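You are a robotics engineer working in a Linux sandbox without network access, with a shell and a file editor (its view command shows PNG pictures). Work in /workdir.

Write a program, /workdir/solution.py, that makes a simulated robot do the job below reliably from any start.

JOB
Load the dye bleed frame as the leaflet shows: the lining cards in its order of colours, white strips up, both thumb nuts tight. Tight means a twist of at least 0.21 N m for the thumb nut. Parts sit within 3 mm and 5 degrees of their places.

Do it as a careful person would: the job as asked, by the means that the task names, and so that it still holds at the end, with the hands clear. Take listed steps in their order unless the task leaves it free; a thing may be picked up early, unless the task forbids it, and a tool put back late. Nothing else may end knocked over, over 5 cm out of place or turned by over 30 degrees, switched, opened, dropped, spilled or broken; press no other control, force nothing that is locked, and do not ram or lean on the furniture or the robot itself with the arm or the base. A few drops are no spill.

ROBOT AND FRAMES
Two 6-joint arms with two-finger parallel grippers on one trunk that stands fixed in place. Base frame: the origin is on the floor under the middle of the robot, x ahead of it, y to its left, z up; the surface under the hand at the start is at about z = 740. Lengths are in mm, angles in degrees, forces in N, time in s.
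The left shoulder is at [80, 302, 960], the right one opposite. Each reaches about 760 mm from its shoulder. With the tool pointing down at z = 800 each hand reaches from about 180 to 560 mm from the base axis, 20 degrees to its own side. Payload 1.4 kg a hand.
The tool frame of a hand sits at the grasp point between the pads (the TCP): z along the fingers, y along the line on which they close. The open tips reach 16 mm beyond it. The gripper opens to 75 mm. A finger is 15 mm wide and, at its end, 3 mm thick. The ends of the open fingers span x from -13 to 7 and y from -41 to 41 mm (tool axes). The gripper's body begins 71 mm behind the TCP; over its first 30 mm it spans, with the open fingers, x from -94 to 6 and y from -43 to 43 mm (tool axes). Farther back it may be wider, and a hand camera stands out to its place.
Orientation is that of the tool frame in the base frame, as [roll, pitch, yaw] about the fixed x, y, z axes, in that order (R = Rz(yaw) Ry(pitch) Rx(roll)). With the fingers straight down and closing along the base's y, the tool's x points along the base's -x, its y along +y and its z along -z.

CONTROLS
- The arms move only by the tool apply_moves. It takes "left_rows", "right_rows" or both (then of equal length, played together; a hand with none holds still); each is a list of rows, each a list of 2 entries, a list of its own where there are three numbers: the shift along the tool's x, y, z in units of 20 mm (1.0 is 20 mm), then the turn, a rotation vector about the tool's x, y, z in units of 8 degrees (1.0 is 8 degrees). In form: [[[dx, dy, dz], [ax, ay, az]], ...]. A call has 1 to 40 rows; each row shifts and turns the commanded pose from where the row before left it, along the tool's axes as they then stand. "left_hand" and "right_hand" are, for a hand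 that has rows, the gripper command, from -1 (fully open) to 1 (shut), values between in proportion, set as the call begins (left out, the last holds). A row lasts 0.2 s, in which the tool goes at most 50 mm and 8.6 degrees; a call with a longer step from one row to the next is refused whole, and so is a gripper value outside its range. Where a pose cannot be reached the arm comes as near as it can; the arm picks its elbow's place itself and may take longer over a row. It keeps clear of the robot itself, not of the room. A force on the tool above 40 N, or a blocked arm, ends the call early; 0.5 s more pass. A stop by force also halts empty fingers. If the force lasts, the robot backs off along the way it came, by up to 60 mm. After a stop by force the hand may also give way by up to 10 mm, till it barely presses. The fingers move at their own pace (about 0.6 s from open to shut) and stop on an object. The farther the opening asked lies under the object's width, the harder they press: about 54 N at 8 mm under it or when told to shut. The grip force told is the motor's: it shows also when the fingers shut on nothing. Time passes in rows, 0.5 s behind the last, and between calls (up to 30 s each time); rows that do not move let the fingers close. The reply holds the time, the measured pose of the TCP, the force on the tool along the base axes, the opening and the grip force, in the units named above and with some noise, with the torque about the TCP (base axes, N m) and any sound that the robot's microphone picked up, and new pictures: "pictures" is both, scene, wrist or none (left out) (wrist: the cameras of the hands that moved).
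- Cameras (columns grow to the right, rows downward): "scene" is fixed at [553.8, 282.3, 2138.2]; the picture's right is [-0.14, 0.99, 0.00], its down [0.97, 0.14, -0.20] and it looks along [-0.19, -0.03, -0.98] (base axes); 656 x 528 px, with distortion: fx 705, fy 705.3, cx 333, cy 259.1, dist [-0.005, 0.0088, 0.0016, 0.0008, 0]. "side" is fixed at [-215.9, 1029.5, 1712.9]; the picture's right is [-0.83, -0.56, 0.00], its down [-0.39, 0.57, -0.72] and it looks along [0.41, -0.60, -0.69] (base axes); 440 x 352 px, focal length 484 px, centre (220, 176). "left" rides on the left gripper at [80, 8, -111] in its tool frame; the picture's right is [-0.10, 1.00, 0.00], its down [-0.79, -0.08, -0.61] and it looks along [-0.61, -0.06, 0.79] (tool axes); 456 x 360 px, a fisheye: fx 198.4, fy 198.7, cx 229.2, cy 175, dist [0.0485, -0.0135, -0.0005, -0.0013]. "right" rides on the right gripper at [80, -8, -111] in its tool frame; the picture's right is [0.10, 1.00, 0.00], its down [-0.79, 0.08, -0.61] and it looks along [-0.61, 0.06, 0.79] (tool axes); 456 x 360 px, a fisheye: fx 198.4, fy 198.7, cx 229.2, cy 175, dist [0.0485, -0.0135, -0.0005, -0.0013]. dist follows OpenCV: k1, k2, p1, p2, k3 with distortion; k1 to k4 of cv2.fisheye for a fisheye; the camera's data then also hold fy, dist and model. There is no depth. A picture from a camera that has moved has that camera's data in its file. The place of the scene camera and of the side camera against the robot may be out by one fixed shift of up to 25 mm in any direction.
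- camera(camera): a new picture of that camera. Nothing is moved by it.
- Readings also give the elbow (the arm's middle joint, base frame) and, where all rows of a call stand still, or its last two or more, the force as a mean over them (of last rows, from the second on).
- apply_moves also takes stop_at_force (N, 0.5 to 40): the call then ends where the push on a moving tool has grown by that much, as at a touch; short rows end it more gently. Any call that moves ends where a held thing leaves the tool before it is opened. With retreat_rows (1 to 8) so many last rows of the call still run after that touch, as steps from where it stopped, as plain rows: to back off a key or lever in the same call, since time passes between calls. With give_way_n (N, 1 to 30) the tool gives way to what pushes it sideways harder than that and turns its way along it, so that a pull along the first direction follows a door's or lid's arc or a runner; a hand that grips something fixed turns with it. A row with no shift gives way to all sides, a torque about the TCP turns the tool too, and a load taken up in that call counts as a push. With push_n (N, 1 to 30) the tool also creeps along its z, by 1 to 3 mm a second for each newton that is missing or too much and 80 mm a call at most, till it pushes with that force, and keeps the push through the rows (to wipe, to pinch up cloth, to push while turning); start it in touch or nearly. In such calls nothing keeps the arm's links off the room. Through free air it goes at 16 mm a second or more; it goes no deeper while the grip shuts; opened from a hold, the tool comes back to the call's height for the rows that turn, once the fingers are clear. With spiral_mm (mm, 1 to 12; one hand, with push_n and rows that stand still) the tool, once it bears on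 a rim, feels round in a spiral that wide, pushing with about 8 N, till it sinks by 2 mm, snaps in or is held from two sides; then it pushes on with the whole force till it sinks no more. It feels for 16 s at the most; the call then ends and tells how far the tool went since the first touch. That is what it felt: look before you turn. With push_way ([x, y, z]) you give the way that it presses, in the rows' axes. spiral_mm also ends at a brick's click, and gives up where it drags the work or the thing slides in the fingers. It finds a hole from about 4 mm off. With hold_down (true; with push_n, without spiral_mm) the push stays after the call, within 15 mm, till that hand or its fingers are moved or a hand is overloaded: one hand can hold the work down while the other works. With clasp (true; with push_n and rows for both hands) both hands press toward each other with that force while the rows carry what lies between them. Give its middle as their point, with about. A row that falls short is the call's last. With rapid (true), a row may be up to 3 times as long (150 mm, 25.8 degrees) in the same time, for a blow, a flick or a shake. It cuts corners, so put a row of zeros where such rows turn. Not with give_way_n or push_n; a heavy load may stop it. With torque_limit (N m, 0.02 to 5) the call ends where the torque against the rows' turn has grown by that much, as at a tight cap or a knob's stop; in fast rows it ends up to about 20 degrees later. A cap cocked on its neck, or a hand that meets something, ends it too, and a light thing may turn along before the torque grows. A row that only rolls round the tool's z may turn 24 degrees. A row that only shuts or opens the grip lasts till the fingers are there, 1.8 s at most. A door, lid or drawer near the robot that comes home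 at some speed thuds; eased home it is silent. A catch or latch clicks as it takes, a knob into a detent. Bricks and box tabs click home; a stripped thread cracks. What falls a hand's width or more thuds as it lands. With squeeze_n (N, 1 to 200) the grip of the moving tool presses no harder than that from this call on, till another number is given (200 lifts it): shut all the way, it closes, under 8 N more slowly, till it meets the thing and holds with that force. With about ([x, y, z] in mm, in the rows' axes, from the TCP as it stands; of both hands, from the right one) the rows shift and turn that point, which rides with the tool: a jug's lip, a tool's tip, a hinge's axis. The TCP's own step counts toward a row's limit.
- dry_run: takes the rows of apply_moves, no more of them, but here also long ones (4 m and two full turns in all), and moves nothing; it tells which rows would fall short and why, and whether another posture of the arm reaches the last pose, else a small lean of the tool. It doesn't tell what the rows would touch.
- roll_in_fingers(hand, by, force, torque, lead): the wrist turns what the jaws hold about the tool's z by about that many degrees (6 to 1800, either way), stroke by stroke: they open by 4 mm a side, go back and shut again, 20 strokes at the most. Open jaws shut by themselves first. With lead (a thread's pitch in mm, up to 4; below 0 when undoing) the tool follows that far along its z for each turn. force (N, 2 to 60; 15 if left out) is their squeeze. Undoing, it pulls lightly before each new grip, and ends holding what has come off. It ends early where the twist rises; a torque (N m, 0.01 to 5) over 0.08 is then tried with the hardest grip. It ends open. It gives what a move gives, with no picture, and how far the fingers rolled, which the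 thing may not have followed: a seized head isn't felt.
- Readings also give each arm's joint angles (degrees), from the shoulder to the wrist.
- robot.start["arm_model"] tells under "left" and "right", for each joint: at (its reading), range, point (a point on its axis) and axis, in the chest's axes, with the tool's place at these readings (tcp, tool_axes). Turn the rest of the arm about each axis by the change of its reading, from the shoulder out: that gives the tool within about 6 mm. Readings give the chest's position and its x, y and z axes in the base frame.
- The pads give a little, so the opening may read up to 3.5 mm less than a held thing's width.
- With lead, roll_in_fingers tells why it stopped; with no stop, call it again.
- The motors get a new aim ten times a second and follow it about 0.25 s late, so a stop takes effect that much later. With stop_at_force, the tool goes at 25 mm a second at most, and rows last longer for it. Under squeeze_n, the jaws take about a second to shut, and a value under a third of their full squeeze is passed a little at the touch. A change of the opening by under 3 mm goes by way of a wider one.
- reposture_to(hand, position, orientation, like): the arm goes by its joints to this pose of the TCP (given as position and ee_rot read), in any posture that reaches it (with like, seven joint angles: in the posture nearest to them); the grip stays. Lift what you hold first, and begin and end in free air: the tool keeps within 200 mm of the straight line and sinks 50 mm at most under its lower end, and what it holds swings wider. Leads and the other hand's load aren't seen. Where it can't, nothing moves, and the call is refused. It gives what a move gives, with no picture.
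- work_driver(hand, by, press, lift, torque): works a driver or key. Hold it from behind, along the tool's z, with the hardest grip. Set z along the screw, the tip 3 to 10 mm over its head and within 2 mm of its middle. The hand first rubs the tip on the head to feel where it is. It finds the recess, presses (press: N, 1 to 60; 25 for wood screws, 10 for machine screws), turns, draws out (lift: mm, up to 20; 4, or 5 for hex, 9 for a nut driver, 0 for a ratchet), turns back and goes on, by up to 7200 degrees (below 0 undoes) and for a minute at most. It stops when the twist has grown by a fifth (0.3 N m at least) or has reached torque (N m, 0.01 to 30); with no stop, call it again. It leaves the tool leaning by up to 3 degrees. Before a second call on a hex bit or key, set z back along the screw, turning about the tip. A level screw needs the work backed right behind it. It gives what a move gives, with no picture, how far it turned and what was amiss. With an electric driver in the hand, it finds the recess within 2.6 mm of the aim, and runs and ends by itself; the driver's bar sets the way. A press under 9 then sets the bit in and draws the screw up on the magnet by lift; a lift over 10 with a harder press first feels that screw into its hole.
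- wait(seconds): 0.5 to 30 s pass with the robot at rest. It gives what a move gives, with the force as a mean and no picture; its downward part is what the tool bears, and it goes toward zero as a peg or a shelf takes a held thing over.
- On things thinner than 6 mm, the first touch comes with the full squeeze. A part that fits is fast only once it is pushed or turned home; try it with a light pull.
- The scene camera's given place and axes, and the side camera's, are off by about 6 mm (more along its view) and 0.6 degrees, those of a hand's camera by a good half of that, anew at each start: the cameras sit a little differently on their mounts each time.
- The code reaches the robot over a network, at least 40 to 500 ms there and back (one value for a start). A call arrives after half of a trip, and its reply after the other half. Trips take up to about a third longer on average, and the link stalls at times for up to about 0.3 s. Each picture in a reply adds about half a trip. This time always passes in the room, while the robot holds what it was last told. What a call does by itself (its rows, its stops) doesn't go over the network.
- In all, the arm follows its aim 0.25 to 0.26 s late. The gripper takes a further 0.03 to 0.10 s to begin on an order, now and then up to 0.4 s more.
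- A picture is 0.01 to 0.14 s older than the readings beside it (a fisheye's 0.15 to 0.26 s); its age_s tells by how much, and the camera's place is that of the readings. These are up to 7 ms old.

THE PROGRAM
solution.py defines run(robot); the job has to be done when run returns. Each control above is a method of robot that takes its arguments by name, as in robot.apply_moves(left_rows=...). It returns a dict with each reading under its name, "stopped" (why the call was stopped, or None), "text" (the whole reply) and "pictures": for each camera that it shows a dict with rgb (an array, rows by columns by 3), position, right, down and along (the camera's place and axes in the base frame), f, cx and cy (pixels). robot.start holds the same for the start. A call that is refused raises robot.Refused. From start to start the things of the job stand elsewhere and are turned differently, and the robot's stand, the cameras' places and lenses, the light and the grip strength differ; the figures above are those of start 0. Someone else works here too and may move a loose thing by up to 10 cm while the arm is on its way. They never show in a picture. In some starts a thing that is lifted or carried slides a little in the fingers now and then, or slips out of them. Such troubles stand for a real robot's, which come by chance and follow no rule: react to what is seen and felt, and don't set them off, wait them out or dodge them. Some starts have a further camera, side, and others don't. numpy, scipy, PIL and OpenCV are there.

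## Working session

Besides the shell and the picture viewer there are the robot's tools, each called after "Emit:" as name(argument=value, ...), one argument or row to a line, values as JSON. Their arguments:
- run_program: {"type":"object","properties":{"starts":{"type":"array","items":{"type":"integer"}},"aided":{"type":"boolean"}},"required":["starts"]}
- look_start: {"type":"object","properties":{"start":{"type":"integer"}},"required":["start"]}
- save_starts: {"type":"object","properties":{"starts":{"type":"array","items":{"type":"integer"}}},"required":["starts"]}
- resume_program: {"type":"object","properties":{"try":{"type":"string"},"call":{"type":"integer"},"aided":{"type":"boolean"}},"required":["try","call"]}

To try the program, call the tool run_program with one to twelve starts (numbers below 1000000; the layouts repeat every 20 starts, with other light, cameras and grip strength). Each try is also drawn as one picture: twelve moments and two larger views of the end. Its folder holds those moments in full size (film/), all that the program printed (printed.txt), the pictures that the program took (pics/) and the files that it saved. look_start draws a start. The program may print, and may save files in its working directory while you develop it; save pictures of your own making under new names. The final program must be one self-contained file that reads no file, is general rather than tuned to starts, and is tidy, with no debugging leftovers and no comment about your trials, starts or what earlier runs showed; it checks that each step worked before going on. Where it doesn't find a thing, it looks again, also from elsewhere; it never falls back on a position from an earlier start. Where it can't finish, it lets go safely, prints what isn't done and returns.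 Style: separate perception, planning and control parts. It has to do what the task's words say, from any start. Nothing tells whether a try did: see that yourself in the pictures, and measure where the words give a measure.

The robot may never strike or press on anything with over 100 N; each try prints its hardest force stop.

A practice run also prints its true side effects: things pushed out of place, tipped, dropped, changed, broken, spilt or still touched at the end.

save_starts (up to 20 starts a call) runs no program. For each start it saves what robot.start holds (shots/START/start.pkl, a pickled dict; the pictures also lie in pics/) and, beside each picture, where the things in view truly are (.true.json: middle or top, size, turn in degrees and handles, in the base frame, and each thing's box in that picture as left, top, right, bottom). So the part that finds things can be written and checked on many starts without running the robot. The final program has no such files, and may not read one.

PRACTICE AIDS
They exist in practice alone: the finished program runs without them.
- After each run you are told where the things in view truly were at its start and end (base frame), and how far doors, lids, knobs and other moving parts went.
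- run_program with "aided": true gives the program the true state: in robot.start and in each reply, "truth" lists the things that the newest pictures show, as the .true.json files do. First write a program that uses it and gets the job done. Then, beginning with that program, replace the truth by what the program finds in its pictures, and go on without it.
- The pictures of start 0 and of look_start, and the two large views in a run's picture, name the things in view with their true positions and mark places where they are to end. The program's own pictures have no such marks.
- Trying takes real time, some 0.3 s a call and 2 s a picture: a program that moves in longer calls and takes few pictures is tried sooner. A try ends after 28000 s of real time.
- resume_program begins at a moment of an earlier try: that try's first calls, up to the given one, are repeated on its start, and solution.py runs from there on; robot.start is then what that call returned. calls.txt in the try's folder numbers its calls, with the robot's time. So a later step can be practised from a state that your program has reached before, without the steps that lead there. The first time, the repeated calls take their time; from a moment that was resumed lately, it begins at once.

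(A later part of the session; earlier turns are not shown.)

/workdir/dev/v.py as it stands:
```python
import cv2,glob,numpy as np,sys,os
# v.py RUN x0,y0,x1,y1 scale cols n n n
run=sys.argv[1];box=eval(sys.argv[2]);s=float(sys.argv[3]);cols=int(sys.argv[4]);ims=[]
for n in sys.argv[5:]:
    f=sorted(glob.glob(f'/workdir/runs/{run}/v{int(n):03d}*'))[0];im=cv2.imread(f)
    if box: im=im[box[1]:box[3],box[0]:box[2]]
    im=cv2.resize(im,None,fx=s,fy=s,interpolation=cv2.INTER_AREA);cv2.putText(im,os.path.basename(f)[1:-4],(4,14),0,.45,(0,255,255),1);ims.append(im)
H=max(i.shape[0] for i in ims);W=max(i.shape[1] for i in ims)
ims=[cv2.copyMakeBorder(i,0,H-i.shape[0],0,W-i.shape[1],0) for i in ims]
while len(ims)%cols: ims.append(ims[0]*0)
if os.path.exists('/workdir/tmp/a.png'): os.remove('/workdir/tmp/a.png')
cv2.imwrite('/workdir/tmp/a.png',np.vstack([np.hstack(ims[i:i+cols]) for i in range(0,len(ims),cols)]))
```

```bash
cd /workdir && cat src/50_planning.py
```

```text
# ======================================================================================
# Planning: grips, placements, viewpoints and routes that are within reach and clear of things.
# Options are compared by their cost; an option that cannot be done costs infinitely much.
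# ======================================================================================

LEAST_MARGIN, LEAST_GAP, ROUTE_GAP = 1.5, 1.0, 15.0
FINGERTIP, MOST_LEAN, STANDING_COST = 15.7, 50.0, 8.0
LEAN_COSTS = {lean: (abs(lean - 14) / 22) ** 3 for lean in range(-10, 41, 5)}
PARKED = np.array([-85.0, -5.0, 100.0, 75.0, 90.0, 0.0])
SURROUNDINGS = [([Block(1500, 4000, BENCH - 30, BENCH, x=950), Block(256, 874, 783, 848, x=51)]
                 + [Rod(45, 848, 1020, SHOULDER[0], sign * SHOULDER[1]) for sign in (1, -1)], np.eye(4))]


class Handling:
    """How a kind of part is gripped: the fingertips' height over its underside, the most that it may
    be tilted sideways while it is put in, the squeeze, how much wider than it the fingers open, and
    the choice of leans and of places along it."""

    def __init__(self, tips, most_tilt=0.0, squeeze=200.0, spare=15.0, leans=None, offsets=(0.0,)):
        self.tips, self.most_tilt, self.squeeze, self.spare = tips, most_tilt, squeeze, spare
        self.leans, self.offsets = leans or LEAN_COSTS, offsets


HANDLING = {PIN: Handling(39.0), PLATE: Handling(-1.5, 10.0), TOP_PLATE: Handling(0.0, 8.0), WASHER: Handling(-2.5),
            NUT: Handling(6.5), RAIL: Handling(2.0),
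            PIN_BY_ENDS: Handling(-0.5, leans={-20: 1.5, -10: 1, 0: 0.5, 15: 0.5, 30: 1}, offsets=span(4.5, 1.5)),
            FALLEN_PIN: Handling(-0.5, spare=9.0, leans={-30: 1.5, -15: 1, 0: 0.3, 15: 0, 30: 0.6, 43: 2},
                                 offsets=(-22.0, -18.0, -9.0, 0.0, 9.0, 22.0)),
            **{card: Handling(-3.0, 10.0, squeeze=8.0) for card in CARDS.values()}}


class Gate:
    """A height at which a part's underside passes into something, and its corners that must pass."""

    def __init__(self, height, along=0.0, across=0.0):
        self.height, self.across = height, across
        self.corners = np.array([(x, y, 0.0) for x in (along, -along) for y in (across, -across)])


class Slot:
    """A part's seat on the base, and the gates on its way there."""

    def __init__(self, kind, place, height, gates):
        self.kind, self.seat, self.gates = kind, shift(*place, height), gates


def assembly(colours):
    """The slots in the order in which the leaflet fills them."""
    slots, height = [Slot(PIN, hole, HOLE_FLOOR, [Gate(DECK)]) for hole in HOLES], DECK
    between_studs, between_pins = Gate(STUD_TOP, STUDS[0][0]), Gate(PIN_TOP, HOLES[0][0], PLATE.width / 2)
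    for kind in [layer for colour in colours for layer in (PLATE, CARDS[colour])] + [PLATE]:
        slots.append(Slot(kind, (0, 0), height, [between_studs, between_pins]))
        height += kind.face
    slots.append(Slot(TOP_PLATE, (0, 0), height, [between_studs]))
    for kind, beneath in ((WASHER, TOP_PLATE), (NUT, WASHER)):
        height += beneath.face
        slots += [Slot(kind, stud, height, [Gate(STUD_TOP)]) for stud in STUDS]
    return slots


@functools.lru_cache
def hand_spheres(opening):
    """The hand as rows (x, y, z, radius) in the tool frame."""
    levels = [-71.0, -49.0, -30.0, -15.6, -7.0, 12.8, FINGERTIP]
    back, front, thick = [-94, -68.6, -42.7, -29.4, -21.5, -5.3, -4.6], [9, 9, 8.7, 8.5, 8.2, 7.5, 5.8], [25, 20, 12, 6.3, 5.4, 3, 3]
    finger = []
    for z in np.r_[FINGERTIP:-40:-3.5, -45:-71:-6]:
        xs, ys = (np.linspace(start, end, int((end - start) / (4 if z > -40 else 8)) + 2) for start, end in (
            (np.interp(z, levels, back), np.interp(z, levels, front)), (0.0, np.interp(z, levels, thick))))
        finger += [(x, opening / 2 + y, z, 0) for x in xs for y in ys if x in xs[[0, -1]] or y in ys[[0, -1]]]
    body = [(x, y, -85, 14) for x in range(-84, 0, 16) for y in span(32, 16)]
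    wrist = [(WRIST_IN_TOOL[0], 0, z, 38) for z in range(-120, -260, -25)]
    camera = [(x, 0, -122, 14) for x in range(0, 70, 14)] + [(86, 0, -116, 22)]
    return np.vstack([finger, np.multiply(finger, [1, -1, 1, 1]), body, wrist, camera])


def part_spheres(kind):
    body = kind.solids[0]
    if kind.is_round:
        return np.array([(0, 0, z, body.radius) for z in np.linspace(min(body.radius, kind.face / 2), kind.face, 8)])
    return (grid(*body.high[:2], 7.0).reshape(-1, 3) + body.top / 2 * UP)[:, [0, 1, 2, 2]]


def moved_spheres(pose, spheres):
    return np.c_[apply(pose, spheres[:, :3]), spheres[:, 3]]


def fingertips(opening):
    return np.array([(x, sign * (opening / 2 + 1.5), FINGERTIP) for x in (5.8, -4.6) for sign in (1, -1)])


def opening_for(kind):
    return min(FULL_OPENING, kind.width + HANDLING[kind].spare)


class Obstacles:
    """The solids of some shapes and of the robot's surroundings, in the base frame."""

    def __init__(self, shapes):
        solids = [(solid, pose) for group, pose in SURROUNDINGS + shapes for solid in group if solid.planes is not None]
        corners = [apply(pose, solid.corners()) for solid, pose in solids]
        self.low, self.high = np.array([c.min(axis=0) for c in corners]), np.array([c.max(axis=0) for c in corners])
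        self.planes = [(solid.planes * [1, 1, 1, -1]) @ inv(pose) for solid, pose in solids]

    def gap(self, spheres, pose, above=-np.inf, enough=25.0):
        """The least distance from the spheres to the solids that reach above some height."""
        points, radii = apply(pose, spheres[:, :3]).T.copy(), spheres[:, 3]
        low, high = (points - radii).min(axis=1) - enough, (points + radii).max(axis=1) + enough
        near = np.all((self.low < high) & (self.high > low), axis=1) & (self.high[:, 2] > above)
        return min([enough] + [((self.planes[index][:, :3] @ points + self.planes[index][:, 3:]).max(axis=0) - radii).min()
                               for index in np.flatnonzero(near)])


def strain(arm, poses):
    """The cost of working near the ends of the arm's reach."""
    margin = min(joint_margin(arm.calibration.joints(pose)) for pose in poses)
    return 4 / margin if margin > LEAST_MARGIN else np.inf


def tightness(obstacles, tool, openings, doubt=0.0):
    """The cost of bringing the hand near to things, other than those beneath its fingertips."""
    level = apply(tool, fingertips(openings[0]))[:, 2].min() + 0.6
    gap = min(obstacles.gap(hand_spheres(opening), tool, level) for opening in openings) - doubt
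    return 5 / gap if gap > LEAST_GAP else np.inf


def cheapest(options, further, patience=np.inf):
    """The best of (cost, option) pairs; `further` gives an option's remaining cost and its plan."""
    best = np.inf, None
    for cost, option in sorted(options, key=lambda pair: pair[0]):
        if cost >= best[0] or patience <= 0:
            break
        more, plan = further(*option)
        patience -= more < np.inf
        if cost + more < best[0]:
            best = cost + more, plan
    return best


def yaws_for(kind):
    return np.arange(0.0, 360.0, kind.period or 15.0)


def grip_on(kind, lean, offset=0.0, side=0.0):
    """The tool's pose in the frame of a part that it grips."""
    attitude = pointing(0, lean, side)
    tips = apply(attitude, fingertips(kind.width))[:, 2]
    middle = apply(attitude, [1 + 0.07 * lean, 0, FINGERTIP - 3])
    return shift(offset - middle[0], -middle[1], HANDLING[kind].tips - max(tips[::2].min(), tips[1::2].min())) @ attitude


class Grasp:
    """A way to pick a thing up: the turn of its frame, and the tool's pose in the turned frame."""

    def __init__(self, yaw, grip):
        self.yaw, self.grip = yaw, grip

    def tool(self, thing, world):
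        """The tool's pose, and by how much it had to be raised to keep the fingertips off the floor."""
        tool = thing.pose @ turn(z=self.yaw) @ self.grip
        tips, floor = self.footing(tool, thing, world)
        rise = max(0.0, np.max(BENCH + floor - tips[:, 2] - np.repeat([0.0, 2.5], 4)))
        return shift(z=rise) @ tool, rise

    @staticmethod
    def footing(tool, thing, world):
        """The fingertips, shut and open, and the height of the floor beneath them."""
        tips = apply(tool, np.vstack([fingertips(thing.kind.width), fingertips(opening_for(thing.kind))]))
        return tips, floor_under(tips, world.shapes_near(thing), height_of(thing.pose) + 2)


@functools.lru_cache
def grips_for(kind, plain):
    """Rows (cost, grip, the part's pose in the tool frame if the grip had no sideways tilt)."""
    leans, offsets, sides = HANDLING[kind].leans, HANDLING[kind].offsets, [0.0]
    if kind in LAYERS and not plain:
        offsets, sides = span(8, 8), span(12, 2)
    return [(leans[lean] + abs(offset) / 30 + abs(side) / 8 + (side / 7) ** 2,
             grip_on(kind, lean, offset, side), inv(grip_on(kind, lean, offset)))
            for lean, offset, side in itertools.product(leans, offsets, sides)]


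def remembered(cost):
    """A function of a pose that is worked out once for each pose."""
    known = functools.lru_cache(None)(lambda numbers: cost(np.reshape(numbers, (4, 4))))
    return lambda pose: known(tuple(pose.ravel()))


def plan_grasp(arm, thing, world, onward=lambda held: 0.0, plain=False, obstacles=None):
    """The best grasp, given the `onward` cost of a part's pose in the tool frame: (cost, grasp)."""
    kind, obstacles = thing.kind, obstacles or Obstacles(world.shapes(but=thing))

    def further(grasp):
        tool = thing.pose @ turn(z=grasp.yaw) @ grasp.grip
        cost = strain(arm, [tool, shift(z=22) @ tool])
        if cost < np.inf:
            tool, rise = grasp.tool(thing, world)
            overlap = kind.face - HANDLING[kind].tips - rise
            cost += 3 / overlap if overlap > 2.2 else np.inf
            cost += 3 * (rise > 0 and np.ptp(grasp.footing(tool, thing, world)[1]) > 1)
            cost += tightness(obstacles, tool, [kind.width, opening_for(kind)])
        return cost, grasp

    return cheapest([(cost + onward(held), (Grasp(yaw, grip),)) for cost, grip, held in grips_for(kind, plain)
                     for yaw in yaws_for(kind)], further)


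class Placement:
    """A way to put a held part in: its attitude on the seat, and the height of its release."""

    def __init__(self, attitude, drop):
        self.attitude, self.drop = attitude, drop


def plan_placement(arm, kind, held, seat, rise, obstacles, most=0.0):
    """The best placement of a part that comes down from `rise` mm above, tilted by so much at most."""
    options = []
    lowest = np.vstack([apply(inv(held), fingertips(kind.width))] + [solid.corners() for solid in kind.solids])
    for yaw, side in itertools.product(yaws_for(kind), span(most, 2)):
        attitude = turn(z=yaw) @ turn(x=side)
        tool, drop = seat @ attitude @ inv(held), 0.5 - apply(attitude, lowest)[:, 2].min()
        cost = abs(side) / (most + 1) * 3 + strain(arm, [shift(z=drop) @ tool, shift(z=rise + drop) @ tool])
        options.append((cost, (attitude, tool, drop)))

    def further(attitude, tool, least):
        return cheapest([(0.15 * extra, (least + extra,)) for extra in (0, 2, 4, 6, 8, 11)], lambda drop: (
            tightness(obstacles, shift(z=drop) @ tool, [kind.width + 8]), Placement(attitude, drop)))

    return cheapest(options, further)


def plan_filling(arm, slot, held, world, obstacles):
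    seat = world.base.pose @ slot.seat
    return plan_placement(arm, slot.kind, held, seat, slot.gates[0].height + 6 - height_of(seat),
                          obstacles, HANDLING[slot.kind].most_tilt)


def filling_cost(arm, slot, kind, world):
    """The cost of filling a slot with a kind of part, as a function of its pose in the tool frame.
    A fallen pin that cannot go in as it is held can still be stood on the bench and gripped anew."""
    obstacles = Obstacles(world.shapes())

    def cost(held):
        if kind is not FALLEN_PIN:
            return plan_filling(arm, slot, held, world, obstacles)[0]
        if abs(inv(held)[0, 3]) < 15 or tilt_of(stood_up(held)) < 180 - MOST_LEAN:
            return np.inf
        return min(plan_filling(arm, slot, stood_up(held), world, obstacles)[0], STANDING_COST)

    return remembered(cost)


def distance_from(arm, pose):
    return norm(pose[:2, 3] - mirrored(arm.side, shift(*SHOULDER))[:2, 3])


def resting_places(kind, world, carrier, taker, onward, count=25):
    """Free places on the bench or on rails from which `taker` can go on with a part: (cost, (seat,))."""
    obstacles, body = Obstacles(world.shapes()), part_spheres(kind)
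    spots = [(shift(*point), np.arange(0.0, 180.0, 180.0 if kind.is_round else 22.5), 1.0)
             for point in (BENCH_MIDDLE + grid(*BENCH_EXTENT, 20.0)).reshape(-1, 3)
             if depth_within(world.outline, point) > kind.solids[0].reach + 12]
    spots += [(tray.pose @ shift(along, row, RAIL_TOP), [0.0], 0.0) for tray in world.trays for row in TRAY_ROWS
              for along in span(92 - kind.solids[0].reach, 20) if tray.kind is TRAY and kind in LAYERS]
    options, places = [], []
    for spot_pose, yaws, cost in spots:
        far = np.array([distance_from(arm, spot_pose) for arm in (carrier, taker)])
        if far.max() < 630 and obstacles.gap(body[:1] * 0 + [0, 0, 2, kind.width / 2], spot_pose, spot_pose[2, 3] + 1) > 8:
            options += [(cost + np.sum(((far - 360) / 170) ** 4), spot_pose @ turn(z=yaw)) for yaw in yaws]
    for cost, seat in sorted(options, key=lambda option: option[0]):
        room = obstacles.gap(body, seat, seat[2, 3] + 1)
        if room > 8 and len(places) < count:
            cost += 12 / room + plan_grasp(taker, Thing(kind, seat), world, onward, True, obstacles)[0]
            places += [(cost, (seat,))] * bool(cost < np.inf)
    return places


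def plan_rest(arm, kind, held, places, obstacles):
    """Where and how to put a held part down: (cost, (seat, placement))."""
    def further(seat):
        cost, placement = plan_placement(arm, kind, held, seat, 15, obstacles)
        return cost, (seat, placement)

    return cheapest(places, further, patience=6)


class Relay:
    """A way to take a part to one of some places, gripped as a `kind` whose frame is `turned`."""

    def __init__(self, carrier, thing, world, places, kind, turned):
        self.carrier, self.kind, self.pose = carrier, kind, thing.pose @ turned
        self.places = [(cost, (seat @ turned,)) for cost, (seat,) in places]
        obstacles = Obstacles(world.shapes(but=thing))
        self.onward = remembered(lambda held: plan_rest(carrier, kind, held, self.places, obstacles)[0] / 2)
        self.cost = plan_grasp(carrier, Thing(kind, self.pose), world, self.onward, obstacles=obstacles)[0]


def plan_relay(carriers, taker, thing, world, onward):
    """The best way to take a part to where `taker` can pick it up well, or None."""
    ways = [(thing.kind, np.eye(4))] + [(PIN_BY_ENDS, turn(z=90))] * (thing.kind is FALLEN_PIN)
    relays = []
    for carrier in carriers:
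        places = resting_places(thing.kind, world, carrier, taker, onward)
        relays += [Relay(carrier, thing, world, places, *way) for way in ways]
    best = min(relays, key=lambda relay: relay.cost)
    return best if best.cost < np.inf else None


def ways_nearer(arm, thing):
    """Shifts that bring a thing nearer to an arm, the best first."""
    inward = np.r_[unit(mirrored(arm.side, shift(*SHOULDER))[:2, 3] - thing.pose[:2, 3]), 0]
    return [apply(turn(z=angle), length * inward) for length in (70, 50) for angle in (0, 15, -15, 30, -30, 45, -45)]


def plan_slide(arm, tray, ways, world):
    """How to slide a tray by the first of some shifts that has room: (rail, grasp, shift), or None."""
    riders = [tray] + world.lying_on(tray)
    others = Obstacles([shape for shape in world.shapes() if not any(shape[1] is rider.pose for rider in riders)])
    rim = np.insert(tray.kind.solids[0].outline(1000 * UP)[::4, :3], 3, 0, axis=1)
    free = [way for way in ways
            if all(others.gap(rim, shift(*share * way) @ tray.pose, BENCH + 1) > 5 for share in (0.35, 0.7, 1.0))]
    obstacles = Obstacles(world.shapes(but=tray))

    def further(rail):
        cost, grasp = plan_grasp(arm, rail, world, plain=True, obstacles=obstacles)
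        if grasp:
            cost += strain(arm, [shift(*free[0]) @ grasp.tool(rail, world)[0]])
        return cost, (rail, grasp, free[0])

    rails = [(np.hypot(along, across / 3) / 40, (Thing(RAIL, tray.pose @ shift(along, across, TRAY_FLOOR)),))
             for along in span(75, 25) for across in RAILS]
    return cheapest(rails, further)[1] if free else None


def viewpoint(arm, target, yaw, lean, distance, obstacles):
    """Joint angles for a look at a point, tipped outward as far as reach requires; or None."""
    outward = target[:2] - mirrored(arm.side, shift(*SHOULDER))[:2, 3]
    facing = shift(*target) @ turn(z=np.degrees(np.arctan2(outward[1], outward[0])))
    for tip in range(0, 55, 5):
        tool = facing @ turn(y=-tip) @ pointing(yaw, lean) @ shift(-10, 0, -distance)
        joints = arm.calibration.joints(tool)
        if joint_margin(joints) > 2 * LEAST_MARGIN and obstacles.gap(hand_spheres(FULL_OPENING), tool) > 20:
            return joints
    return None


def raised(arm, joints, rise):
    """Joint angles that lift the tool: straight up if it reaches there, else by the shoulder."""
    tool = arm.calibration.tool(joints)
    upright = arm.calibration.joints(shift(z=rise) @ tool)
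    if joint_margin(upright) > min(LEAST_MARGIN, joint_margin(joints)) - 1e-3:
        return upright
    return joints + np.eye(6)[1] * rise / joint_effects(arm.side, joints, tool[:3, 3])[2, 1]


def plan_route(arm, goal, spheres, obstacles):
    """Joint angles, one for each row, that lead to the goal at the lowest level that is clear."""
    ends = [arm.joints, goal]
    tools = [arm.calibration.tool(joints) for joints in ends]
    heights = [np.min(apply(tool, spheres[:, :3])[:, 2] - spheres[:, 3]) - BENCH for tool in tools]
    gaps = np.array([obstacles.gap(spheres, tool) for tool in tools])
    best_slack, best = -np.inf, None
    for level in (0, 40, 65, 90, 115, 145, 190, 250):
        first, last = (raised(arm, joints, max(0.0, level - height)) for joints, height in zip(ends, heights))
        path, slack = [], np.inf
        for start, end in ((ends[0], first), (first, last), (last, goal)):
            length = norm((arm.calibration.tool(end) - arm.calibration.tool(start))[:3, 3])
            path += list(np.linspace(start, end, int(np.ceil(max(length / 28, np.abs(end - start).max() / 5.5) - 0.01)) + 1)[1:])
        for joints in path[:-1]:
            tool = arm.calibration.tool(joints)
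            wanted = np.min(gaps - 1.5 + 0.15 * norm([(tool - end)[:3, 3] for end in tools], axis=1))
            slack = min(slack, obstacles.gap(spheres, tool) - min(ROUTE_GAP, wanted))
            if slack < best_slack:
                break
        if slack > best_slack:
            best_slack, best = slack, path or [goal]
        if slack >= 0:
            break
    return best


def plan_stroke(arm, nut, world):
    """The best stroke about a nut with a given pose: (cost, (grip, first turn, last turn))."""
    obstacles, strokes = Obstacles([world.leaflet.shape]), []
    for cost, grip, _ in grips_for(NUT, True):
        tools = [nut @ turn(z=yaw) @ grip for yaw in range(0, 360, 5)]
        costs = 2 * [strain(arm, [tool, shift(z=25) @ tool]) + tightness(obstacles, tool, [opening_for(NUT)], 5)
                     for tool in tools]
        strokes += [(cost + 60 / length + max(costs[last:last + length + 1]), (grip, 5.0 * (last + length), 5.0 * last))
                    for length in range(8, 41, 4) for last in range(len(tools))]
    return min(strokes, key=lambda stroke: stroke[0])
```

```bash
cd /workdir && python3 dev/v.py 029_start5001 None 0.6 3 301 303 304 305 306 307; cat dev/snap.py; ls runs/029_start5001 | grep -v "^v"
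```

```text
exec(open('/workdir/dev/lib.py').read())
KINDS={k.name:k for k in [BASE,PIN,FALLEN_PIN,PIN_BY_ENDS,PLATE,TOP_PLATE,WASHER,NUT,TRAY,PIN_TRAY,LEAFLET,RAIL]+list(CARDS.values())}
class R:
    start=start(0)
    class Refused(Exception): pass
def job(run,n):
    d=pickle.load(open(f'/workdir/runs/{run}/snap%02d.pkl'%n,'rb'));j=Job(R());w=j.world;T=lambda t:Thing(KINDS[t[0]],t[1],at_home=t[2] if len(t)>2 else t[0] in('pin','washer'))
    for a,s in zip(j.arms,d['arms']): a.calibration.__dict__.update(s.pop('cal'));a.__dict__.update(s)
    j.scene_error=d['err'];w.outline=d['outline'];w.leaflet=T(d['leaflet']);w.fixtures=[T(t) for t in d['fixtures']];w.loose=[T(t) for t in d['loose']];w.built=[(KINDS[k],s) for k,s in d['built']];j.call=d['call']
    return j
SLOTS=assembly(list(CARDS))
def describe(g):
    t=g.grip[:3,:3];return 'yaw %.0f lean %.0f side %.0f off %.0f'%(g.yaw,np.degrees(np.arcsin(t[0,2])),np.degrees(np.arcsin(t[2,1])),g.grip[0,3])
def view_of(v):
    return View(v[2],v[3],hand_mask(v[2],v[4],v[5]))
def views(run): return pickle.load(open(f'/workdir/runs/{run}/views.pkl','rb'))
calls.txt
film
film.png
out.txt
pics
printed.txt
snap00.pkl
snap01.pkl
snap02.pkl
snap03.pkl
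snap04.pkl
snap05.pkl
snap06.pkl
snap07.pkl
snap08.pkl
snap09.pkl
snap10.pkl
snap11.pkl
snap12.pkl
snap13.pkl
solution.py
```

View /workdir/tmp/a.png

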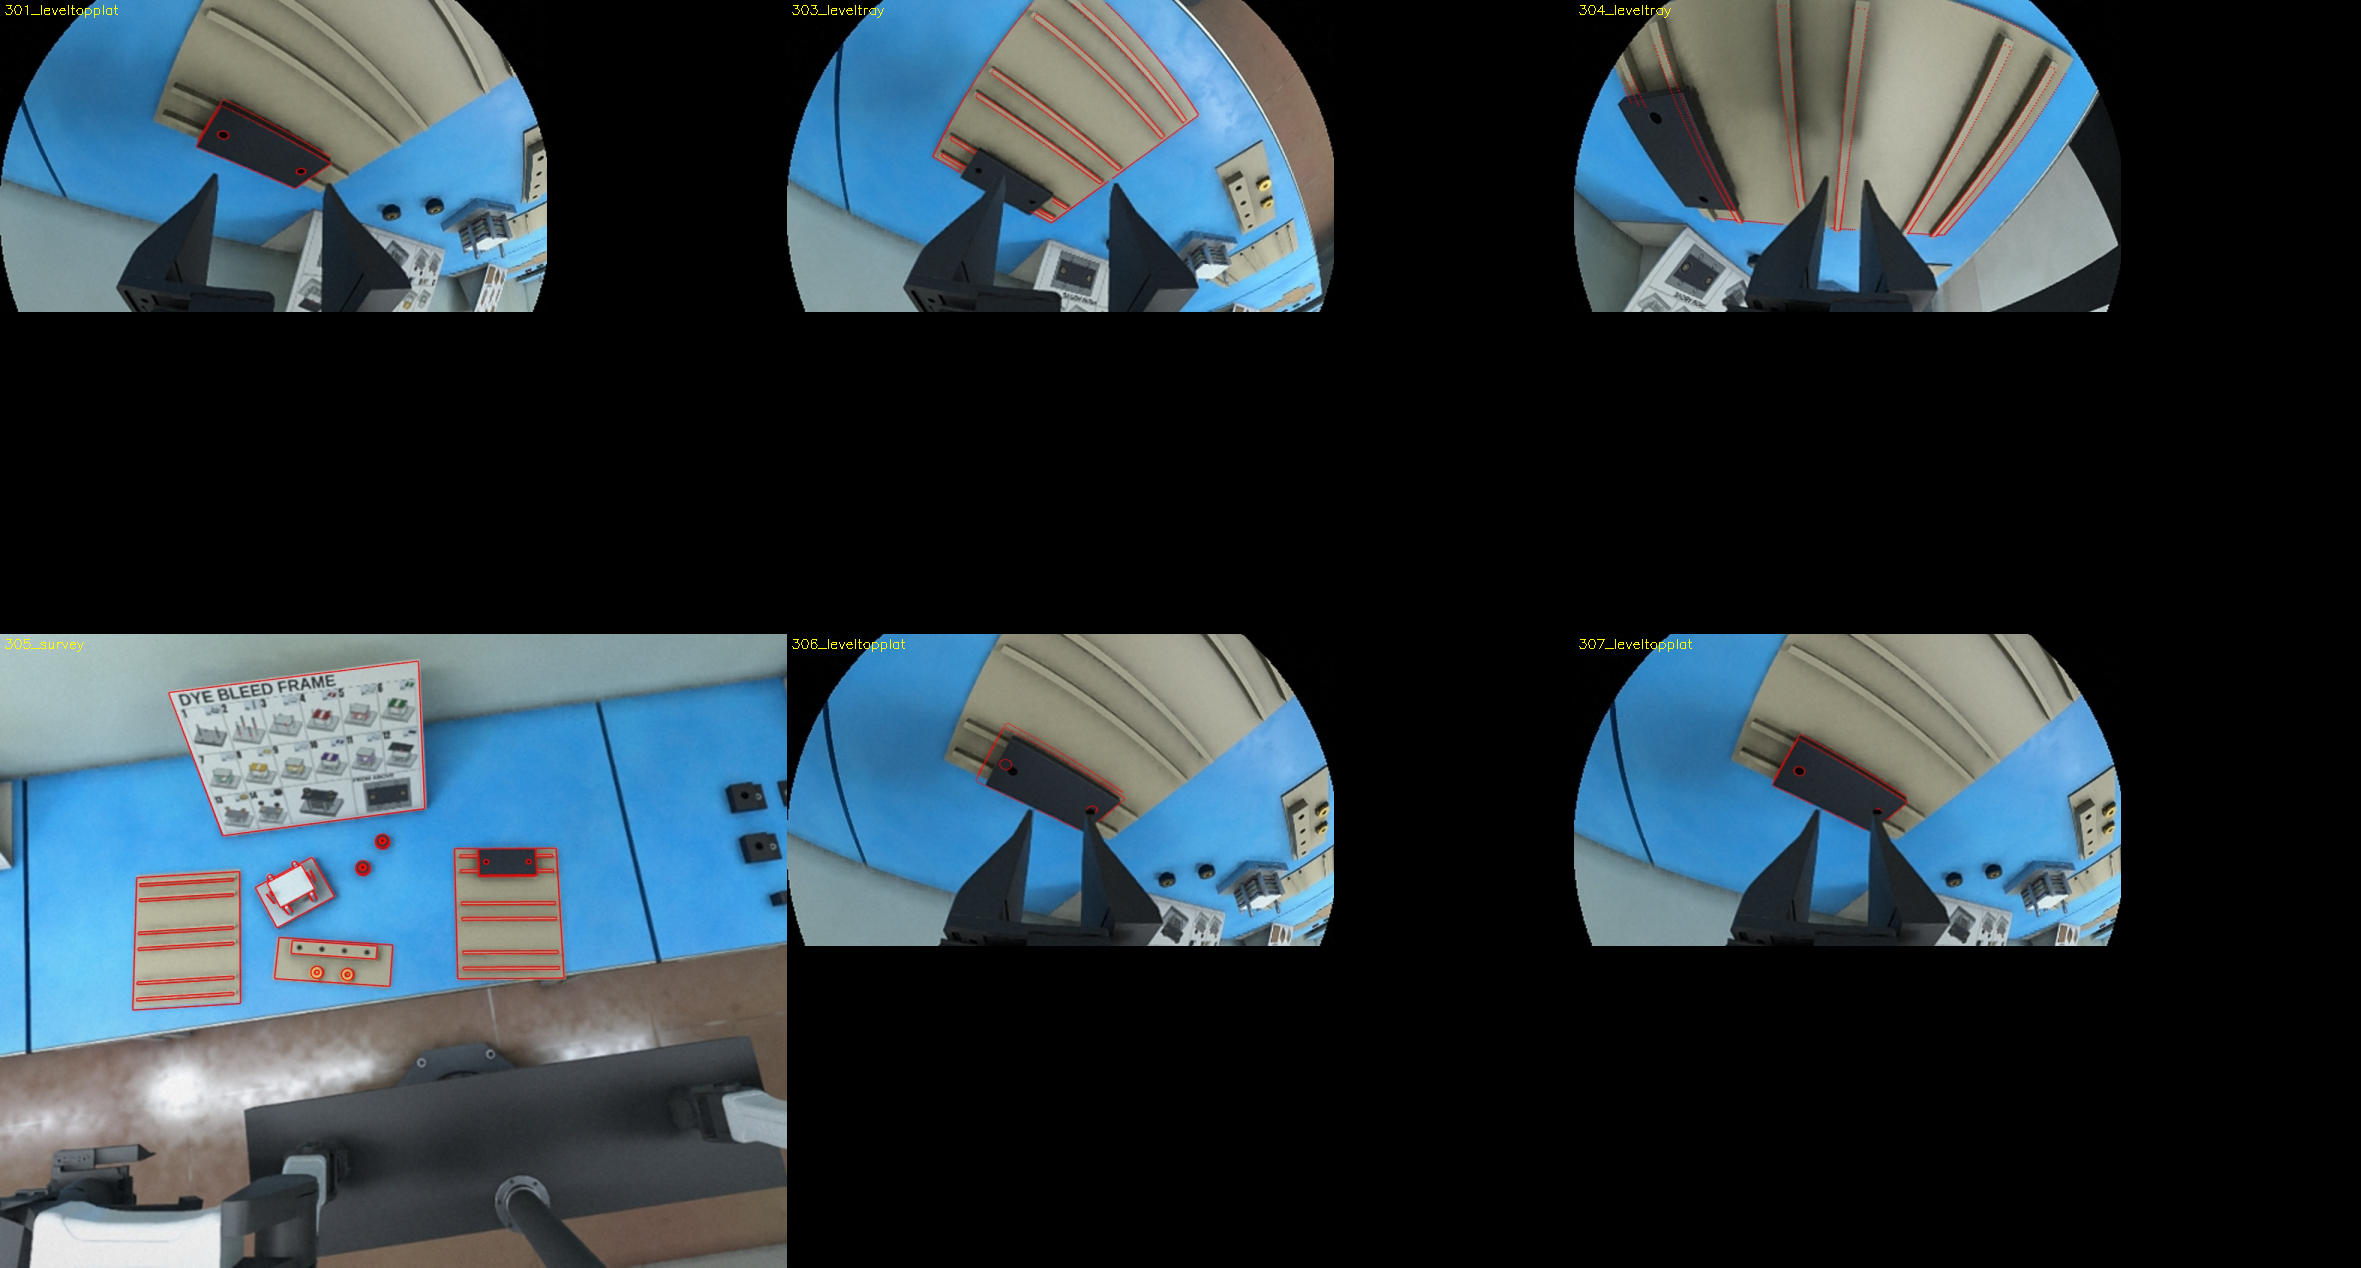

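```bash
cd /workdir && grep -n "cal \|sight\|scene error" runs/029_start5001/out.txt | cut -c1-200 | tail -16; sed -n 326,342p runs/029_start5001/out.txt | cut -c1-180; cat src/45_calibration.py
```

```text
13:  50.7 #18   cal left [-0.41  0.25  0.22  2.23 -0.86 -0.36] misfit 1.9 [-3.84  0.73  2.96 -0.15 -0.24 -0.16] 6
14:  55.7 #20 sight tray [-5.91  9.82  0.84  0.35  0.01  0.63] 0.93 v008
15:  55.7 #20   cal left [-0.38  0.27  0.21  2.19 -0.89 -0.33] misfit 2.0 [-3.83  0.66  2.94 -0.16 -0.24 -0.16] 7
16:  62.4 #22 sight tray [-10.56   0.39   2.8    0.38   0.57   0.05] 0.88 v009
17:  62.4 #22   cal left [-0.49  0.42  0.03  2.24 -0.84 -0.57] misfit 3.3 [-3.81  0.59  2.89 -0.2  -0.26 -0.16] 8
18:  62.4 #22 scene error [ 8.52  2.4  -4.47 -0.01 -0.01 -0.64]
219: 354.0 #218 sight tray [-9.95 -5.7  -1.42  2.56  2.19  3.5 ] 0.66 v107
220: 354.0 #218   cal right [-0.47  0.15 -0.1  -3.14  0.02  2.24] misfit 0.7 [ 2.49  1.45  1.28 -0.17 -0.02 -0.07] 1
221: 358.6 #220 sight tray [ 0.47 -0.76 -1.13 -0.06  0.11 -0.18] 0.96 v108
222: 358.6 #220   cal right [-0.42 -0.03  0.11 -3.18  0.01  2.46] misfit 1.2 [ 2.42  1.41  1.25 -0.18  0.02 -0.11] 2
223: 365.1 #222 sight tray [-0.11  3.3  -0.92  0.31  0.39  0.01] 0.97 v109
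224: 365.1 #222   cal right [-0.18  0.03 -0.05 -3.28  0.12  3.24] misfit 1.5 [ 2.47  1.56  1.27 -0.13  0.02 -0.08] 3
225: 369.5 #224 sight tray [-1.21  0.17  0.27  0.01 -0.08  0.1 ] 0.93 v110
226: 369.5 #224   cal right [-0.14  0.23 -0.4  -3.12  0.15  3.32] misfit 1.5 [ 2.48  1.58  1.3  -0.14  0.02 -0.09] 4
227: 373.3 #226 sight tray [-0.35 -0.16 -0.12 -0.21  0.52 -0.6 ] 0.88 v111
228: 373.3 #226   cal right [ 0.36  0.09 -0.14 -3.25  0.26  4.36] misfit 2.7 [ 2.54  1.57  1.29 -0.15 -0.03 -0.11] 5
 523.6 #320   let go at [ -0.59  -0.47  29.02  -0.29   0.04 179.98] [-0.6 -0.2  0. ]
 529.1 #323     level base [-0.47 -0.74 -0.29 -0.12  0.32 -0.09] sup 0.88 ev 104 z -0.3 v161
 529.1 #323     seated plate [-0.5  -0.32  0.51  0.3  -0.55  0.13] sup 0.88 ev 65 z 27.2 v162
 529.1 #323 === FILL 7 green card
 529.1 #323 pick left green card [435.76   8.25 752.  ]
 536.0 #326     level green card [-13.19   9.71   2.98  -0.14  -0.19  -0.07] sup 0.45 ev 7 z 15.0 v163
 536.0 #326     level green card [ 1.89 -0.14  3.19  0.37 -0.25  1.06] sup 0.83 ev 67 z 15.2 v164
 539.4 #328     level green card [-2.16 -1.    4.07 22.42  0.07  0.84] sup 0.94 ev 83 z 14.9 v165
 541.6 #330     level green card [ 2.13  0.96  0.77  2.62  0.11 -0.04] sup 0.47 ev 6 z 11.0 v166
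 541.6 #330 !!! TROUBLE the green card is not where it was
 549.8 #332 survey [('tray', 491, 549, 0), ('tray', 499, -69, 0), ('pin t', 400, 266, 0), ('base', 550, 326, 0), ('washe', 382, 301, 12), ('washe', 370, 242, 12), ('green', 411, -1
 549.8 #333 === FILL 7 green card
 549.8 #333 pick left green card [411.94  -1.81 752.  ]
 562.9 #335     level green card [-1.47 -0.66  2.19  0.16  0.34 -1.04] sup 0.93 ev 85 z 14.2 v168
 565.2 #337     level green card [ 1.91 -0.83  1.88  0.07  0.33  0.35] sup 0.94 ev 76 z 13.9 v169
 567.6 #339     settle True [ 0.21  0.81 -1.14  0.7   0.27 -0.01]
 573.9 #342   shut 56.5 tips [10.28 10.38 13.89 13.99] [-1.2  0.4  2.2]
# ======================================================================================
# Perception: the arm's own errors, from things of known shape that lie still on the bench.
# ======================================================================================

JOINT_PLAY = np.array([0.2, 0.1, 0.1, 0.15, 0.25, 0.15])


class Calibration:
    """By how much an arm's joint readings are off, and where its camera truly sits."""

    def __init__(self, side):
        self.side, self.done = side, False
        self.offsets, self.mount = np.zeros(6), camera_mount(side)
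        self.mount_steps, self.sightings = [], []

    def tool(self, joints):
        return forward(self.side, joints + self.offsets)

    def joints(self, pose):
        return inverse(self.side, pose) - self.offsets

    def finger_mount(self):
        step = np.median(self.mount_steps, axis=0) if self.mount_steps else np.zeros(6)
        return camera_mount(self.side) @ motion(step)

    def see_fingers(self, picture, opening):
        mount, support = measure_mount(picture, self.side, opening)
        if support > LEAST_SUPPORT:
            self.mount_steps.append(as_step(inv(camera_mount(self.side)) @ mount))
        if not self.sightings:
            self.mount = self.finger_mount()

    def add(self, thing, joints, view, found):
        """Notes a fit of a thing, weighted by its edges and by the play of the joints."""
        effects = joint_effects(self.side, joints + self.offsets, found.pose[:3, 3])
        effects = np.kron(np.eye(2), found.pose[:3, :3].T) @ effects * JOINT_PLAY
        covariance = (inv(found.information + 1e-3 * np.eye(6)) + effects @ effects.T
                      + np.diag([0.3, 0.3, 0.4, 0.1, 0.1, 0.1]) ** 2)
        self.sightings.append((thing, joints, inv(view.pose) @ found.pose, np.linalg.cholesky(inv(covariance)).T))

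    def solve(self, expected, doubt):
        """Updates the errors, given the things' rough poses; gives their poses and each look's misfit."""
        spread = np.r_[[1.5] * 6, 0.25, 0.25, 0.3, 0.15, 0.15, 0.15, [doubt, doubt, doubt / 5] * len(expected)]
        by_fingers = self.finger_mount()

        def unpack(x):
            poses = {thing: pose @ shift(*step[:2]) @ turn(z=step[2])
                     for (thing, pose), step in zip(expected.items(), x[12:].reshape(-1, 3))}
            return x[:6], turn(*x[9:12]) @ by_fingers @ shift(*x[6:9]), poses

        def misfits(x):
            offsets, mount, poses = unpack(x)
            return np.concatenate([x / spread] + [
                weight @ as_step(inv(forward(self.side, joints + offsets) @ mount @ seen) @ poses[thing])
                for thing, joints, seen, weight in self.sightings])

        result = least_squares(misfits, np.zeros(len(spread)), loss="soft_l1", f_scale=2.0, x_scale=spread, max_nfev=60)
        self.offsets, self.mount, poses = unpack(result.x)
        return poses, norm(result.fun[len(spread):].reshape(-1, 6), axis=1)

    def refine(self, expected, doubt):
        """Solves for the errors without the looks that disagree; gives the poses of the things seen."""
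        while True:
            poses, misfits = self.solve({thing: expected[thing] for thing, *_ in self.sightings}, doubt)
            if misfits.max() < 8 or len(misfits) < 3:
                return poses
            del self.sightings[misfits.argmax()]


def camera_error(view, seen, known):
    """The change of a fixed camera's pose that takes things from where it saw them to where they are."""
    before, after = (np.vstack([apply(poses[thing], thing.kind.solids[0].corners()) for thing in known])
                     for poses in (seen, known))

    def misfits(step):
        pixels = project(view.picture, apply(inv(view.pose @ motion(step)), after))
        return np.r_[(pixels - view.project(before)).ravel() / 2, step / [15, 15, 15, 0.6, 0.6, 0.6]]

    return motion(least_squares(misfits, np.zeros(6), loss="soft_l1").x)
```

```bash
cd /workdir && awk '/=== FILL 13/{f=1} f' runs/029_start5019/out.txt | sed 's/survey .*(.top p/survey top p/' | cut -c1-170 | head -120
```

```text
 970.8 #543 === FILL 13 top plate
 983.3 #546     level top plate [ 2.54 -2.75  1.91 -0.49  0.1  -0.21] sup 0.73 ev 51 z 13.9 v279
 983.3 #546     level top plate [-0.77 -0.91  1.89 -0.49  0.1   0.41] sup 0.73 ev 52 z 13.9 v280
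 983.3 #546 DRAW right
 987.0 #548     level tray [ 0.03 -0.1   0.59 -0.37  0.13 -0.09] sup 0.93 ev 440 z 0.6 v281
 995.8 #551     level tray [ 0.12  3.67  0.65  0.17 -0.41  0.28] sup 0.91 ev 389 z 0.7 v282
1000.1 #554     settle True [ 0.15  1.06 -0.2  -0.29  0.23 -0.03]
1007.8 #558   shut 5.5 tips [ 7.89  7.89 10.63 10.63] [-0.5  0.   1.2]
1015.7 #561 pick right top plate [ 568.54 -128.64  752.  ]
1023.1 #564     level top plate [ 0.4  -2.93  1.73  0.18 -0.21  0.95] sup 0.98 ev 107 z 13.7 v283
1026.0 #566     level top plate [-0.92 -0.06  1.73 -0.04 -0.24 -0.08] sup 0.96 ev 104 z 13.7 v284
1029.0 #568     settle True [ 0.09 -0.62 -0.49 -0.06  0.34 -0.17]
1033.4 #570   shut 55.0 tips [12.66 12.49 17.87 17.69] [1.9 0.2 0.9]
1036.3 #572     held top plate [ 1.    0.01 -0.15 -0.03 -0.4   0.01] sup 0.87 ev 68 z 33.2 v285
1036.3 #572 PUT down right 25
1040.0 #573   TEXT stopped in row 14 (right hand): the held thing left the tool; the commanded pose is now the measured one
1040.0 #573 !!! TROUBLE the right arm was stopped: stopped in row 14 (right hand): the held thing left the tool; the commanded pose is now the measured one
1054.9 #578 survey top p', 496, -115, 9), ('thumb', 614, 79, 0), ('thumb', 481, 120, 0)] v286
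1054.9 #579 === FILL 13 top plate
1064.4 #581     level top plate [ 4.77 -2.55  2.12 -0.53 -0.5  -0.98] sup 0.97 ev 99 z 10.8 v287
1064.4 #581 pick right top plate [ 499.36 -110.35  749.26]
1072.2 #584     level top plate [-1.44  1.61  1.9   0.16 -0.3  -0.23] sup 0.97 ev 98 z 11.5 v288
1075.3 #586     level top plate [ 1.57  1.17  2.02  0.3  -0.58  0.22] sup 0.86 ev 75 z 11.7 v289
1077.9 #588     settle True [-0.3   0.43 -0.02 -0.03  0.23  0.24]
1082.4 #590   shut 55.0 tips [18.53  6.66 22.78 10.9 ] [1.9 0.9 2.2]
1085.2 #592     held top plate [ 0.05  0.04 -0.81 -0.06 -0.58 -0.12] sup 0.83 ev 60 z 29.6 v290
1085.2 #592 PUT down right 25
1090.1 #594     held top plate [-0.05 -0.04  0.05  0.11  0.04 -0.04] sup 0.81 ev 54 z 25.3 v291
1094.0 #597     settle True [-0.58  0.34  1.07 -0.33  0.8   0.22]
1095.6 #598   let go at [-13.17 440.96  11.96  -0.12   0.02 -58.83] [-0.5 -0.3  1.8]
1098.7 #600 pick left top plate [ 369.93 -124.92  752.  ]
1116.6 #604     level top plate [-3.51  3.78  5.48  0.31  0.55  0.48] sup 0.92 ev 93 z 17.5 v292
1119.3 #606     level top plate [0.32 0.1  4.98 0.33 0.61 0.22] sup 0.90 ev 92 z 17.0 v293
1127.2 #612     settle False [ 0.73 -1.48  3.86  0.77  0.38  0.04]
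1134.9 #616   shut 55.5 tips [13.76 13.08 17.43 16.74] [-0.4  0.  -0.2]
1137.7 #618     held top plate [-0.54 -0.2   1.   -0.54 -0.95 -0.23] sup 0.77 ev 54 z 34.8 v294
1143.6 #620     level base [-1.16 -1.85  1.07  0.06  0.09  0.14] sup 0.94 ev 61 z 1.1 v295
1143.6 #620     held top plate [-0.08 -0.03 -0.02  0.    0.14 -0.09] sup 0.79 ev 54 z 98.4 v296
1143.6 #620       at [ 4.1  1.5 97.3] T none
1143.6 #620  enter 86.0 tilt 0 drop 5.6 lean 20
1146.1 #622     level base [ 0.32  0.21 -0.    0.11  0.19  0.06] sup 0.95 ev 62 z -0.0 v297
1146.1 #622     held top plate [-0.01  0.05  0.02 -0.33 -0.12  0.09] sup 0.74 ev 44 z 86.3 v298
1146.1 #622       at [ 0.9  0.3 86.3] T none
1153.7 #628     settle True [ 0.39 -0.42  1.59 -0.66 -0.31  0.75]
1154.8 #629     level base [-0.59  0.58  0.79  0.1   0.13 -0.18] sup 0.97 ev 63 z 0.8 v299
1154.8 #629     held top plate [ 0.18  0.02 -0.02  0.07  0.04  0.05] sup 0.83 ev 54 z 87.5 v300
1154.8 #629       at [ 0.5 -0.9 86.7] T none
1158.7 #632     settle True [ 0.24  0.43  1.95 -0.21 -0.27  0.5 ]
1159.7 #633     level base [-0.13 -0.15  1.02 -0.    0.12  0.11] sup 0.95 ev 60 z 1.0 v301
1159.7 #633     held top plate [-0.02  0.06  0.04 -0.03  0.01  0.06] sup 0.80 ev 52 z 88.1 v302
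1159.7 #633       at [-0.5  0.  87. ] T none
1163.9 #636     level base [ 0.34 -0.17  1.05  0.15  0.16 -0.02] sup 0.97 ev 66 z 1.0 v303
1163.9 #636     held top plate [ 0.07  0.06 -0.04  0.17 -0.01  0.14] sup 0.88 ev 58 z 78.2 v304
1163.9 #636       at [ 0.2  0.6 77.2] T none
1163.9 #636   excess -8.4 [ 2.7  0.6 -1.5]
1163.9 #636   passed 86.0 top plate
1166.8 #638     level base [ 0.39 -0.24 -0.61  0.13  0.13  0.1 ] sup 0.93 ev 60 z -0.6 v305
1166.8 #638     held top plate [ 0.07 -0.    0.02  0.48 -0.15  0.11] sup 0.83 ev 46 z 69.4 v306
1166.8 #638       at [ 0.2  0.5 70. ] T none
1166.8 #638   let go at [  0.4    0.29  69.35  -0.51  -0.47 179.81] [1.3 0.3 4.6]
1171.6 #641     level base [-0.25  0.21  2.22  0.55  1.06 -0.32] sup 0.69 ev 55 z 2.2 v307
1171.6 #641     seated top plate [-0.72  0.67  8.72 -0.33 -1.16  0.13] sup 0.86 ev 74 z 70.9 v308
1171.6 #641   NOT FILLED
1176.6 #644     level base [-0.16  1.7   1.16 -0.66 -0.1  -0.16] sup 0.66 ev 61 z 1.2 v309
1176.6 #644     level base [-1.07 -0.86  1.18 -0.67 -0.06 -2.84] sup 0.67 ev 61 z 1.2 v310
1176.6 #644     seated top plate [ 0.23 -0.34  8.85 -0.18 -0.32  0.06] sup 0.86 ev 105 z 70.0 v311
1176.6 #644   NOT FILLED
1181.5 #646     level base [ 0.26 -2.53 -0.45  0.39 -0.32  0.21] sup 0.50 ev 23 z -0.5 v312
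1181.5 #646     level base [ 1.31 -2.04  2.83 -0.41  0.01 -0.73] sup 0.34 ev -18 z 2.8 v313
1181.5 #646     seated top plate [ 1.17  0.59 10.49  0.52  0.62  0.01] sup 0.89 ev 100 z 70.0 v314
1181.5 #646   NOT FILLED
1188.6 #648     level base [-1.35  3.21 -0.22  0.09 -0.03 -0.19] sup 0.56 ev 40 z -0.2 v315
1188.6 #648     level base [-1.81  1.25  1.75  0.08  0.24 -0.8 ] sup 0.36 ev -2 z 1.7 v316
1188.6 #648     seated top plate [0.36 1.08 8.02 7.85 0.64 0.18] sup 0.77 ev 86 z 67.8 v317
1188.6 #648   NOT FILLED
1188.6 #648 !!! TROUBLE the top plate does not sit right
1195.6 #650 survey [('tray', 466, -140, 0), ('tray', 498, 481, 0), ('pin t', 371, 228, 0), ('base', 555, 275, 0), ('washe', 345, 257, 12), ('washe', 346, 197, 12), ('thum
1195.6 #651 === FILL 13 top plate
1205.5 #654     level base [-0.32 -0.63  3.96 -0.69  0.11 -0.79] sup 0.63 ev 56 z 4.0 v319
1205.5 #654     level base [-0.28 -0.52  4.24 -0.07  0.05 -2.83] sup 0.62 ev 55 z 4.2 v320
1205.5 #654     seated top plate [-0.11 -0.22  6.3  -0.37 -0.58  0.21] sup 0.89 ev 108 z 70.3 v321
1205.5 #654   NOT FILLED
1210.5 #656     level base [-0.19 -1.63 -0.23  0.2   0.57  0.22] sup 0.48 ev 21 z -0.2 v322
1210.5 #656     level base [ 0.92 -1.25  1.84 -0.24 -0.19 -0.57] sup 0.41 ev -10 z 1.8 v323
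1210.5 #656     seated top plate [ 0.17  0.48 10.73  0.63 -0.57  0.23] sup 0.90 ev 99 z 70.5 v324
1210.5 #656   NOT FILLED
1217.5 #658     level base [-1.32  3.34  0.45 -0.28  0.39 -0.1 ] sup 0.55 ev 38 z 0.5 v325
1217.5 #658     level base [-2.32  1.2   0.07  0.13  0.44 -0.97] sup 0.36 ev -1 z 0.1 v326
1217.5 #658     seated top plate [0.25 0.98 6.78 9.59 0.43 0.23] sup 0.79 ev 95 z 67.2 v327
1217.5 #658   NOT FILLED
1217.5 #658 RETRIEVE
1217.5 #658   suspects []
1222.3 #660   seek top plate [] v328
1234.2 #663   seek top plate [] v329
1245.2 #666   seek top plate [] v330
1255.3 #669   seek top plate [] v331
1264.3 #672   seek top plate [array([631.17, 235.  ])] v332
1264.3 #672 pick left top plate [628.19 236.34 758.52]
1272.0 #675     level top plate [-6.79 11.66  9.77 -0.06 -1.31  3.34] sup 0.07 ev -38 z 25.6 v333
1272.0 #675     level top plate [-4.72  2.54  2.48 -0.13  0.09 -1.  ] sup 0.34 ev -4 z 21.0 v334
1272.0 #675 !!! TROUBLE the top plate is not where it was
1280.1 #677 survey [('tray', 466, -140, 0), ('tray', 498, 481, 0), ('pin t', 371, 228, 0), ('base', 556, 275, 0), ('washe', 345, 257, 12), ('washe', 346, 197, 12), ('thum
1280.1 #678 === FILL 13 top plate
1289.8 #681     level base [-0.14 -0.72  3.19 -0.73  0.14 -0.71] sup 0.64 ev 57 z 3.2 v336
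1289.8 #681     level base [-0.07 -0.71  3.24 -0.65  0.07  1.21] sup 0.64 ev 57 z 3.2 v337
1289.8 #681     seated top plate [-0.13 -0.39  6.54 -0.21 -0.14  0.  ] sup 0.85 ev 103 z 69.7 v338
1289.8 #681   NOT FILLED
1294.7 #683     level base [-0.56 -1.7  -0.11 -0.04  0.58  0.11] sup 0.46 ev 19 z -0.1 v339
1294.7 #683     level base [ 0.15 -0.43  2.58 -0.57 -0.9  -0.78] sup 0.33 ev -21 z 2.6 v340
1294.7 #683     seated top plate [ 0.27  0.31 10.64  0.92 -0.27  0.11] sup 0.90 ev 94 z 70.5 v341
1294.7 #683   NOT FILLED
1301.7 #685     level base [-0.89  3.31  0.21  0.25  0.06 -0.13] sup 0.55 ev 36 z 0.2 v342
1301.7 #685     level base [-1.06 -0.34 -0.09 -0.06 -0.01 -0.84] sup 0.39 ev 0 z -0.1 v343
1301.7 #685     seated top plate [ 0.03  1.14  7.86  7.71 -0.23 -0.04] sup 0.85 ev 94 z 68.1 v344
1301.7 #685   NOT FILLED
1301.7 #685 RETRIEVE
1301.7 #685   suspects []
1306.7 #687   seek top plate [] v345
1318.8 #690   seek top plate [array([621.99, 417.67])] v346
1330.3 #693     level top plate [-2.53 10.54 11.54  1.27 -0.12 -0.2 ] sup 0.22 ev -51 z 22.9 v347
```

```bash
cd /workdir && python3 dev/v.py 029_start5019 230,60,700,420 1 4 306 308 309 311 312 314 315 317
```

```text
(no output)
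```

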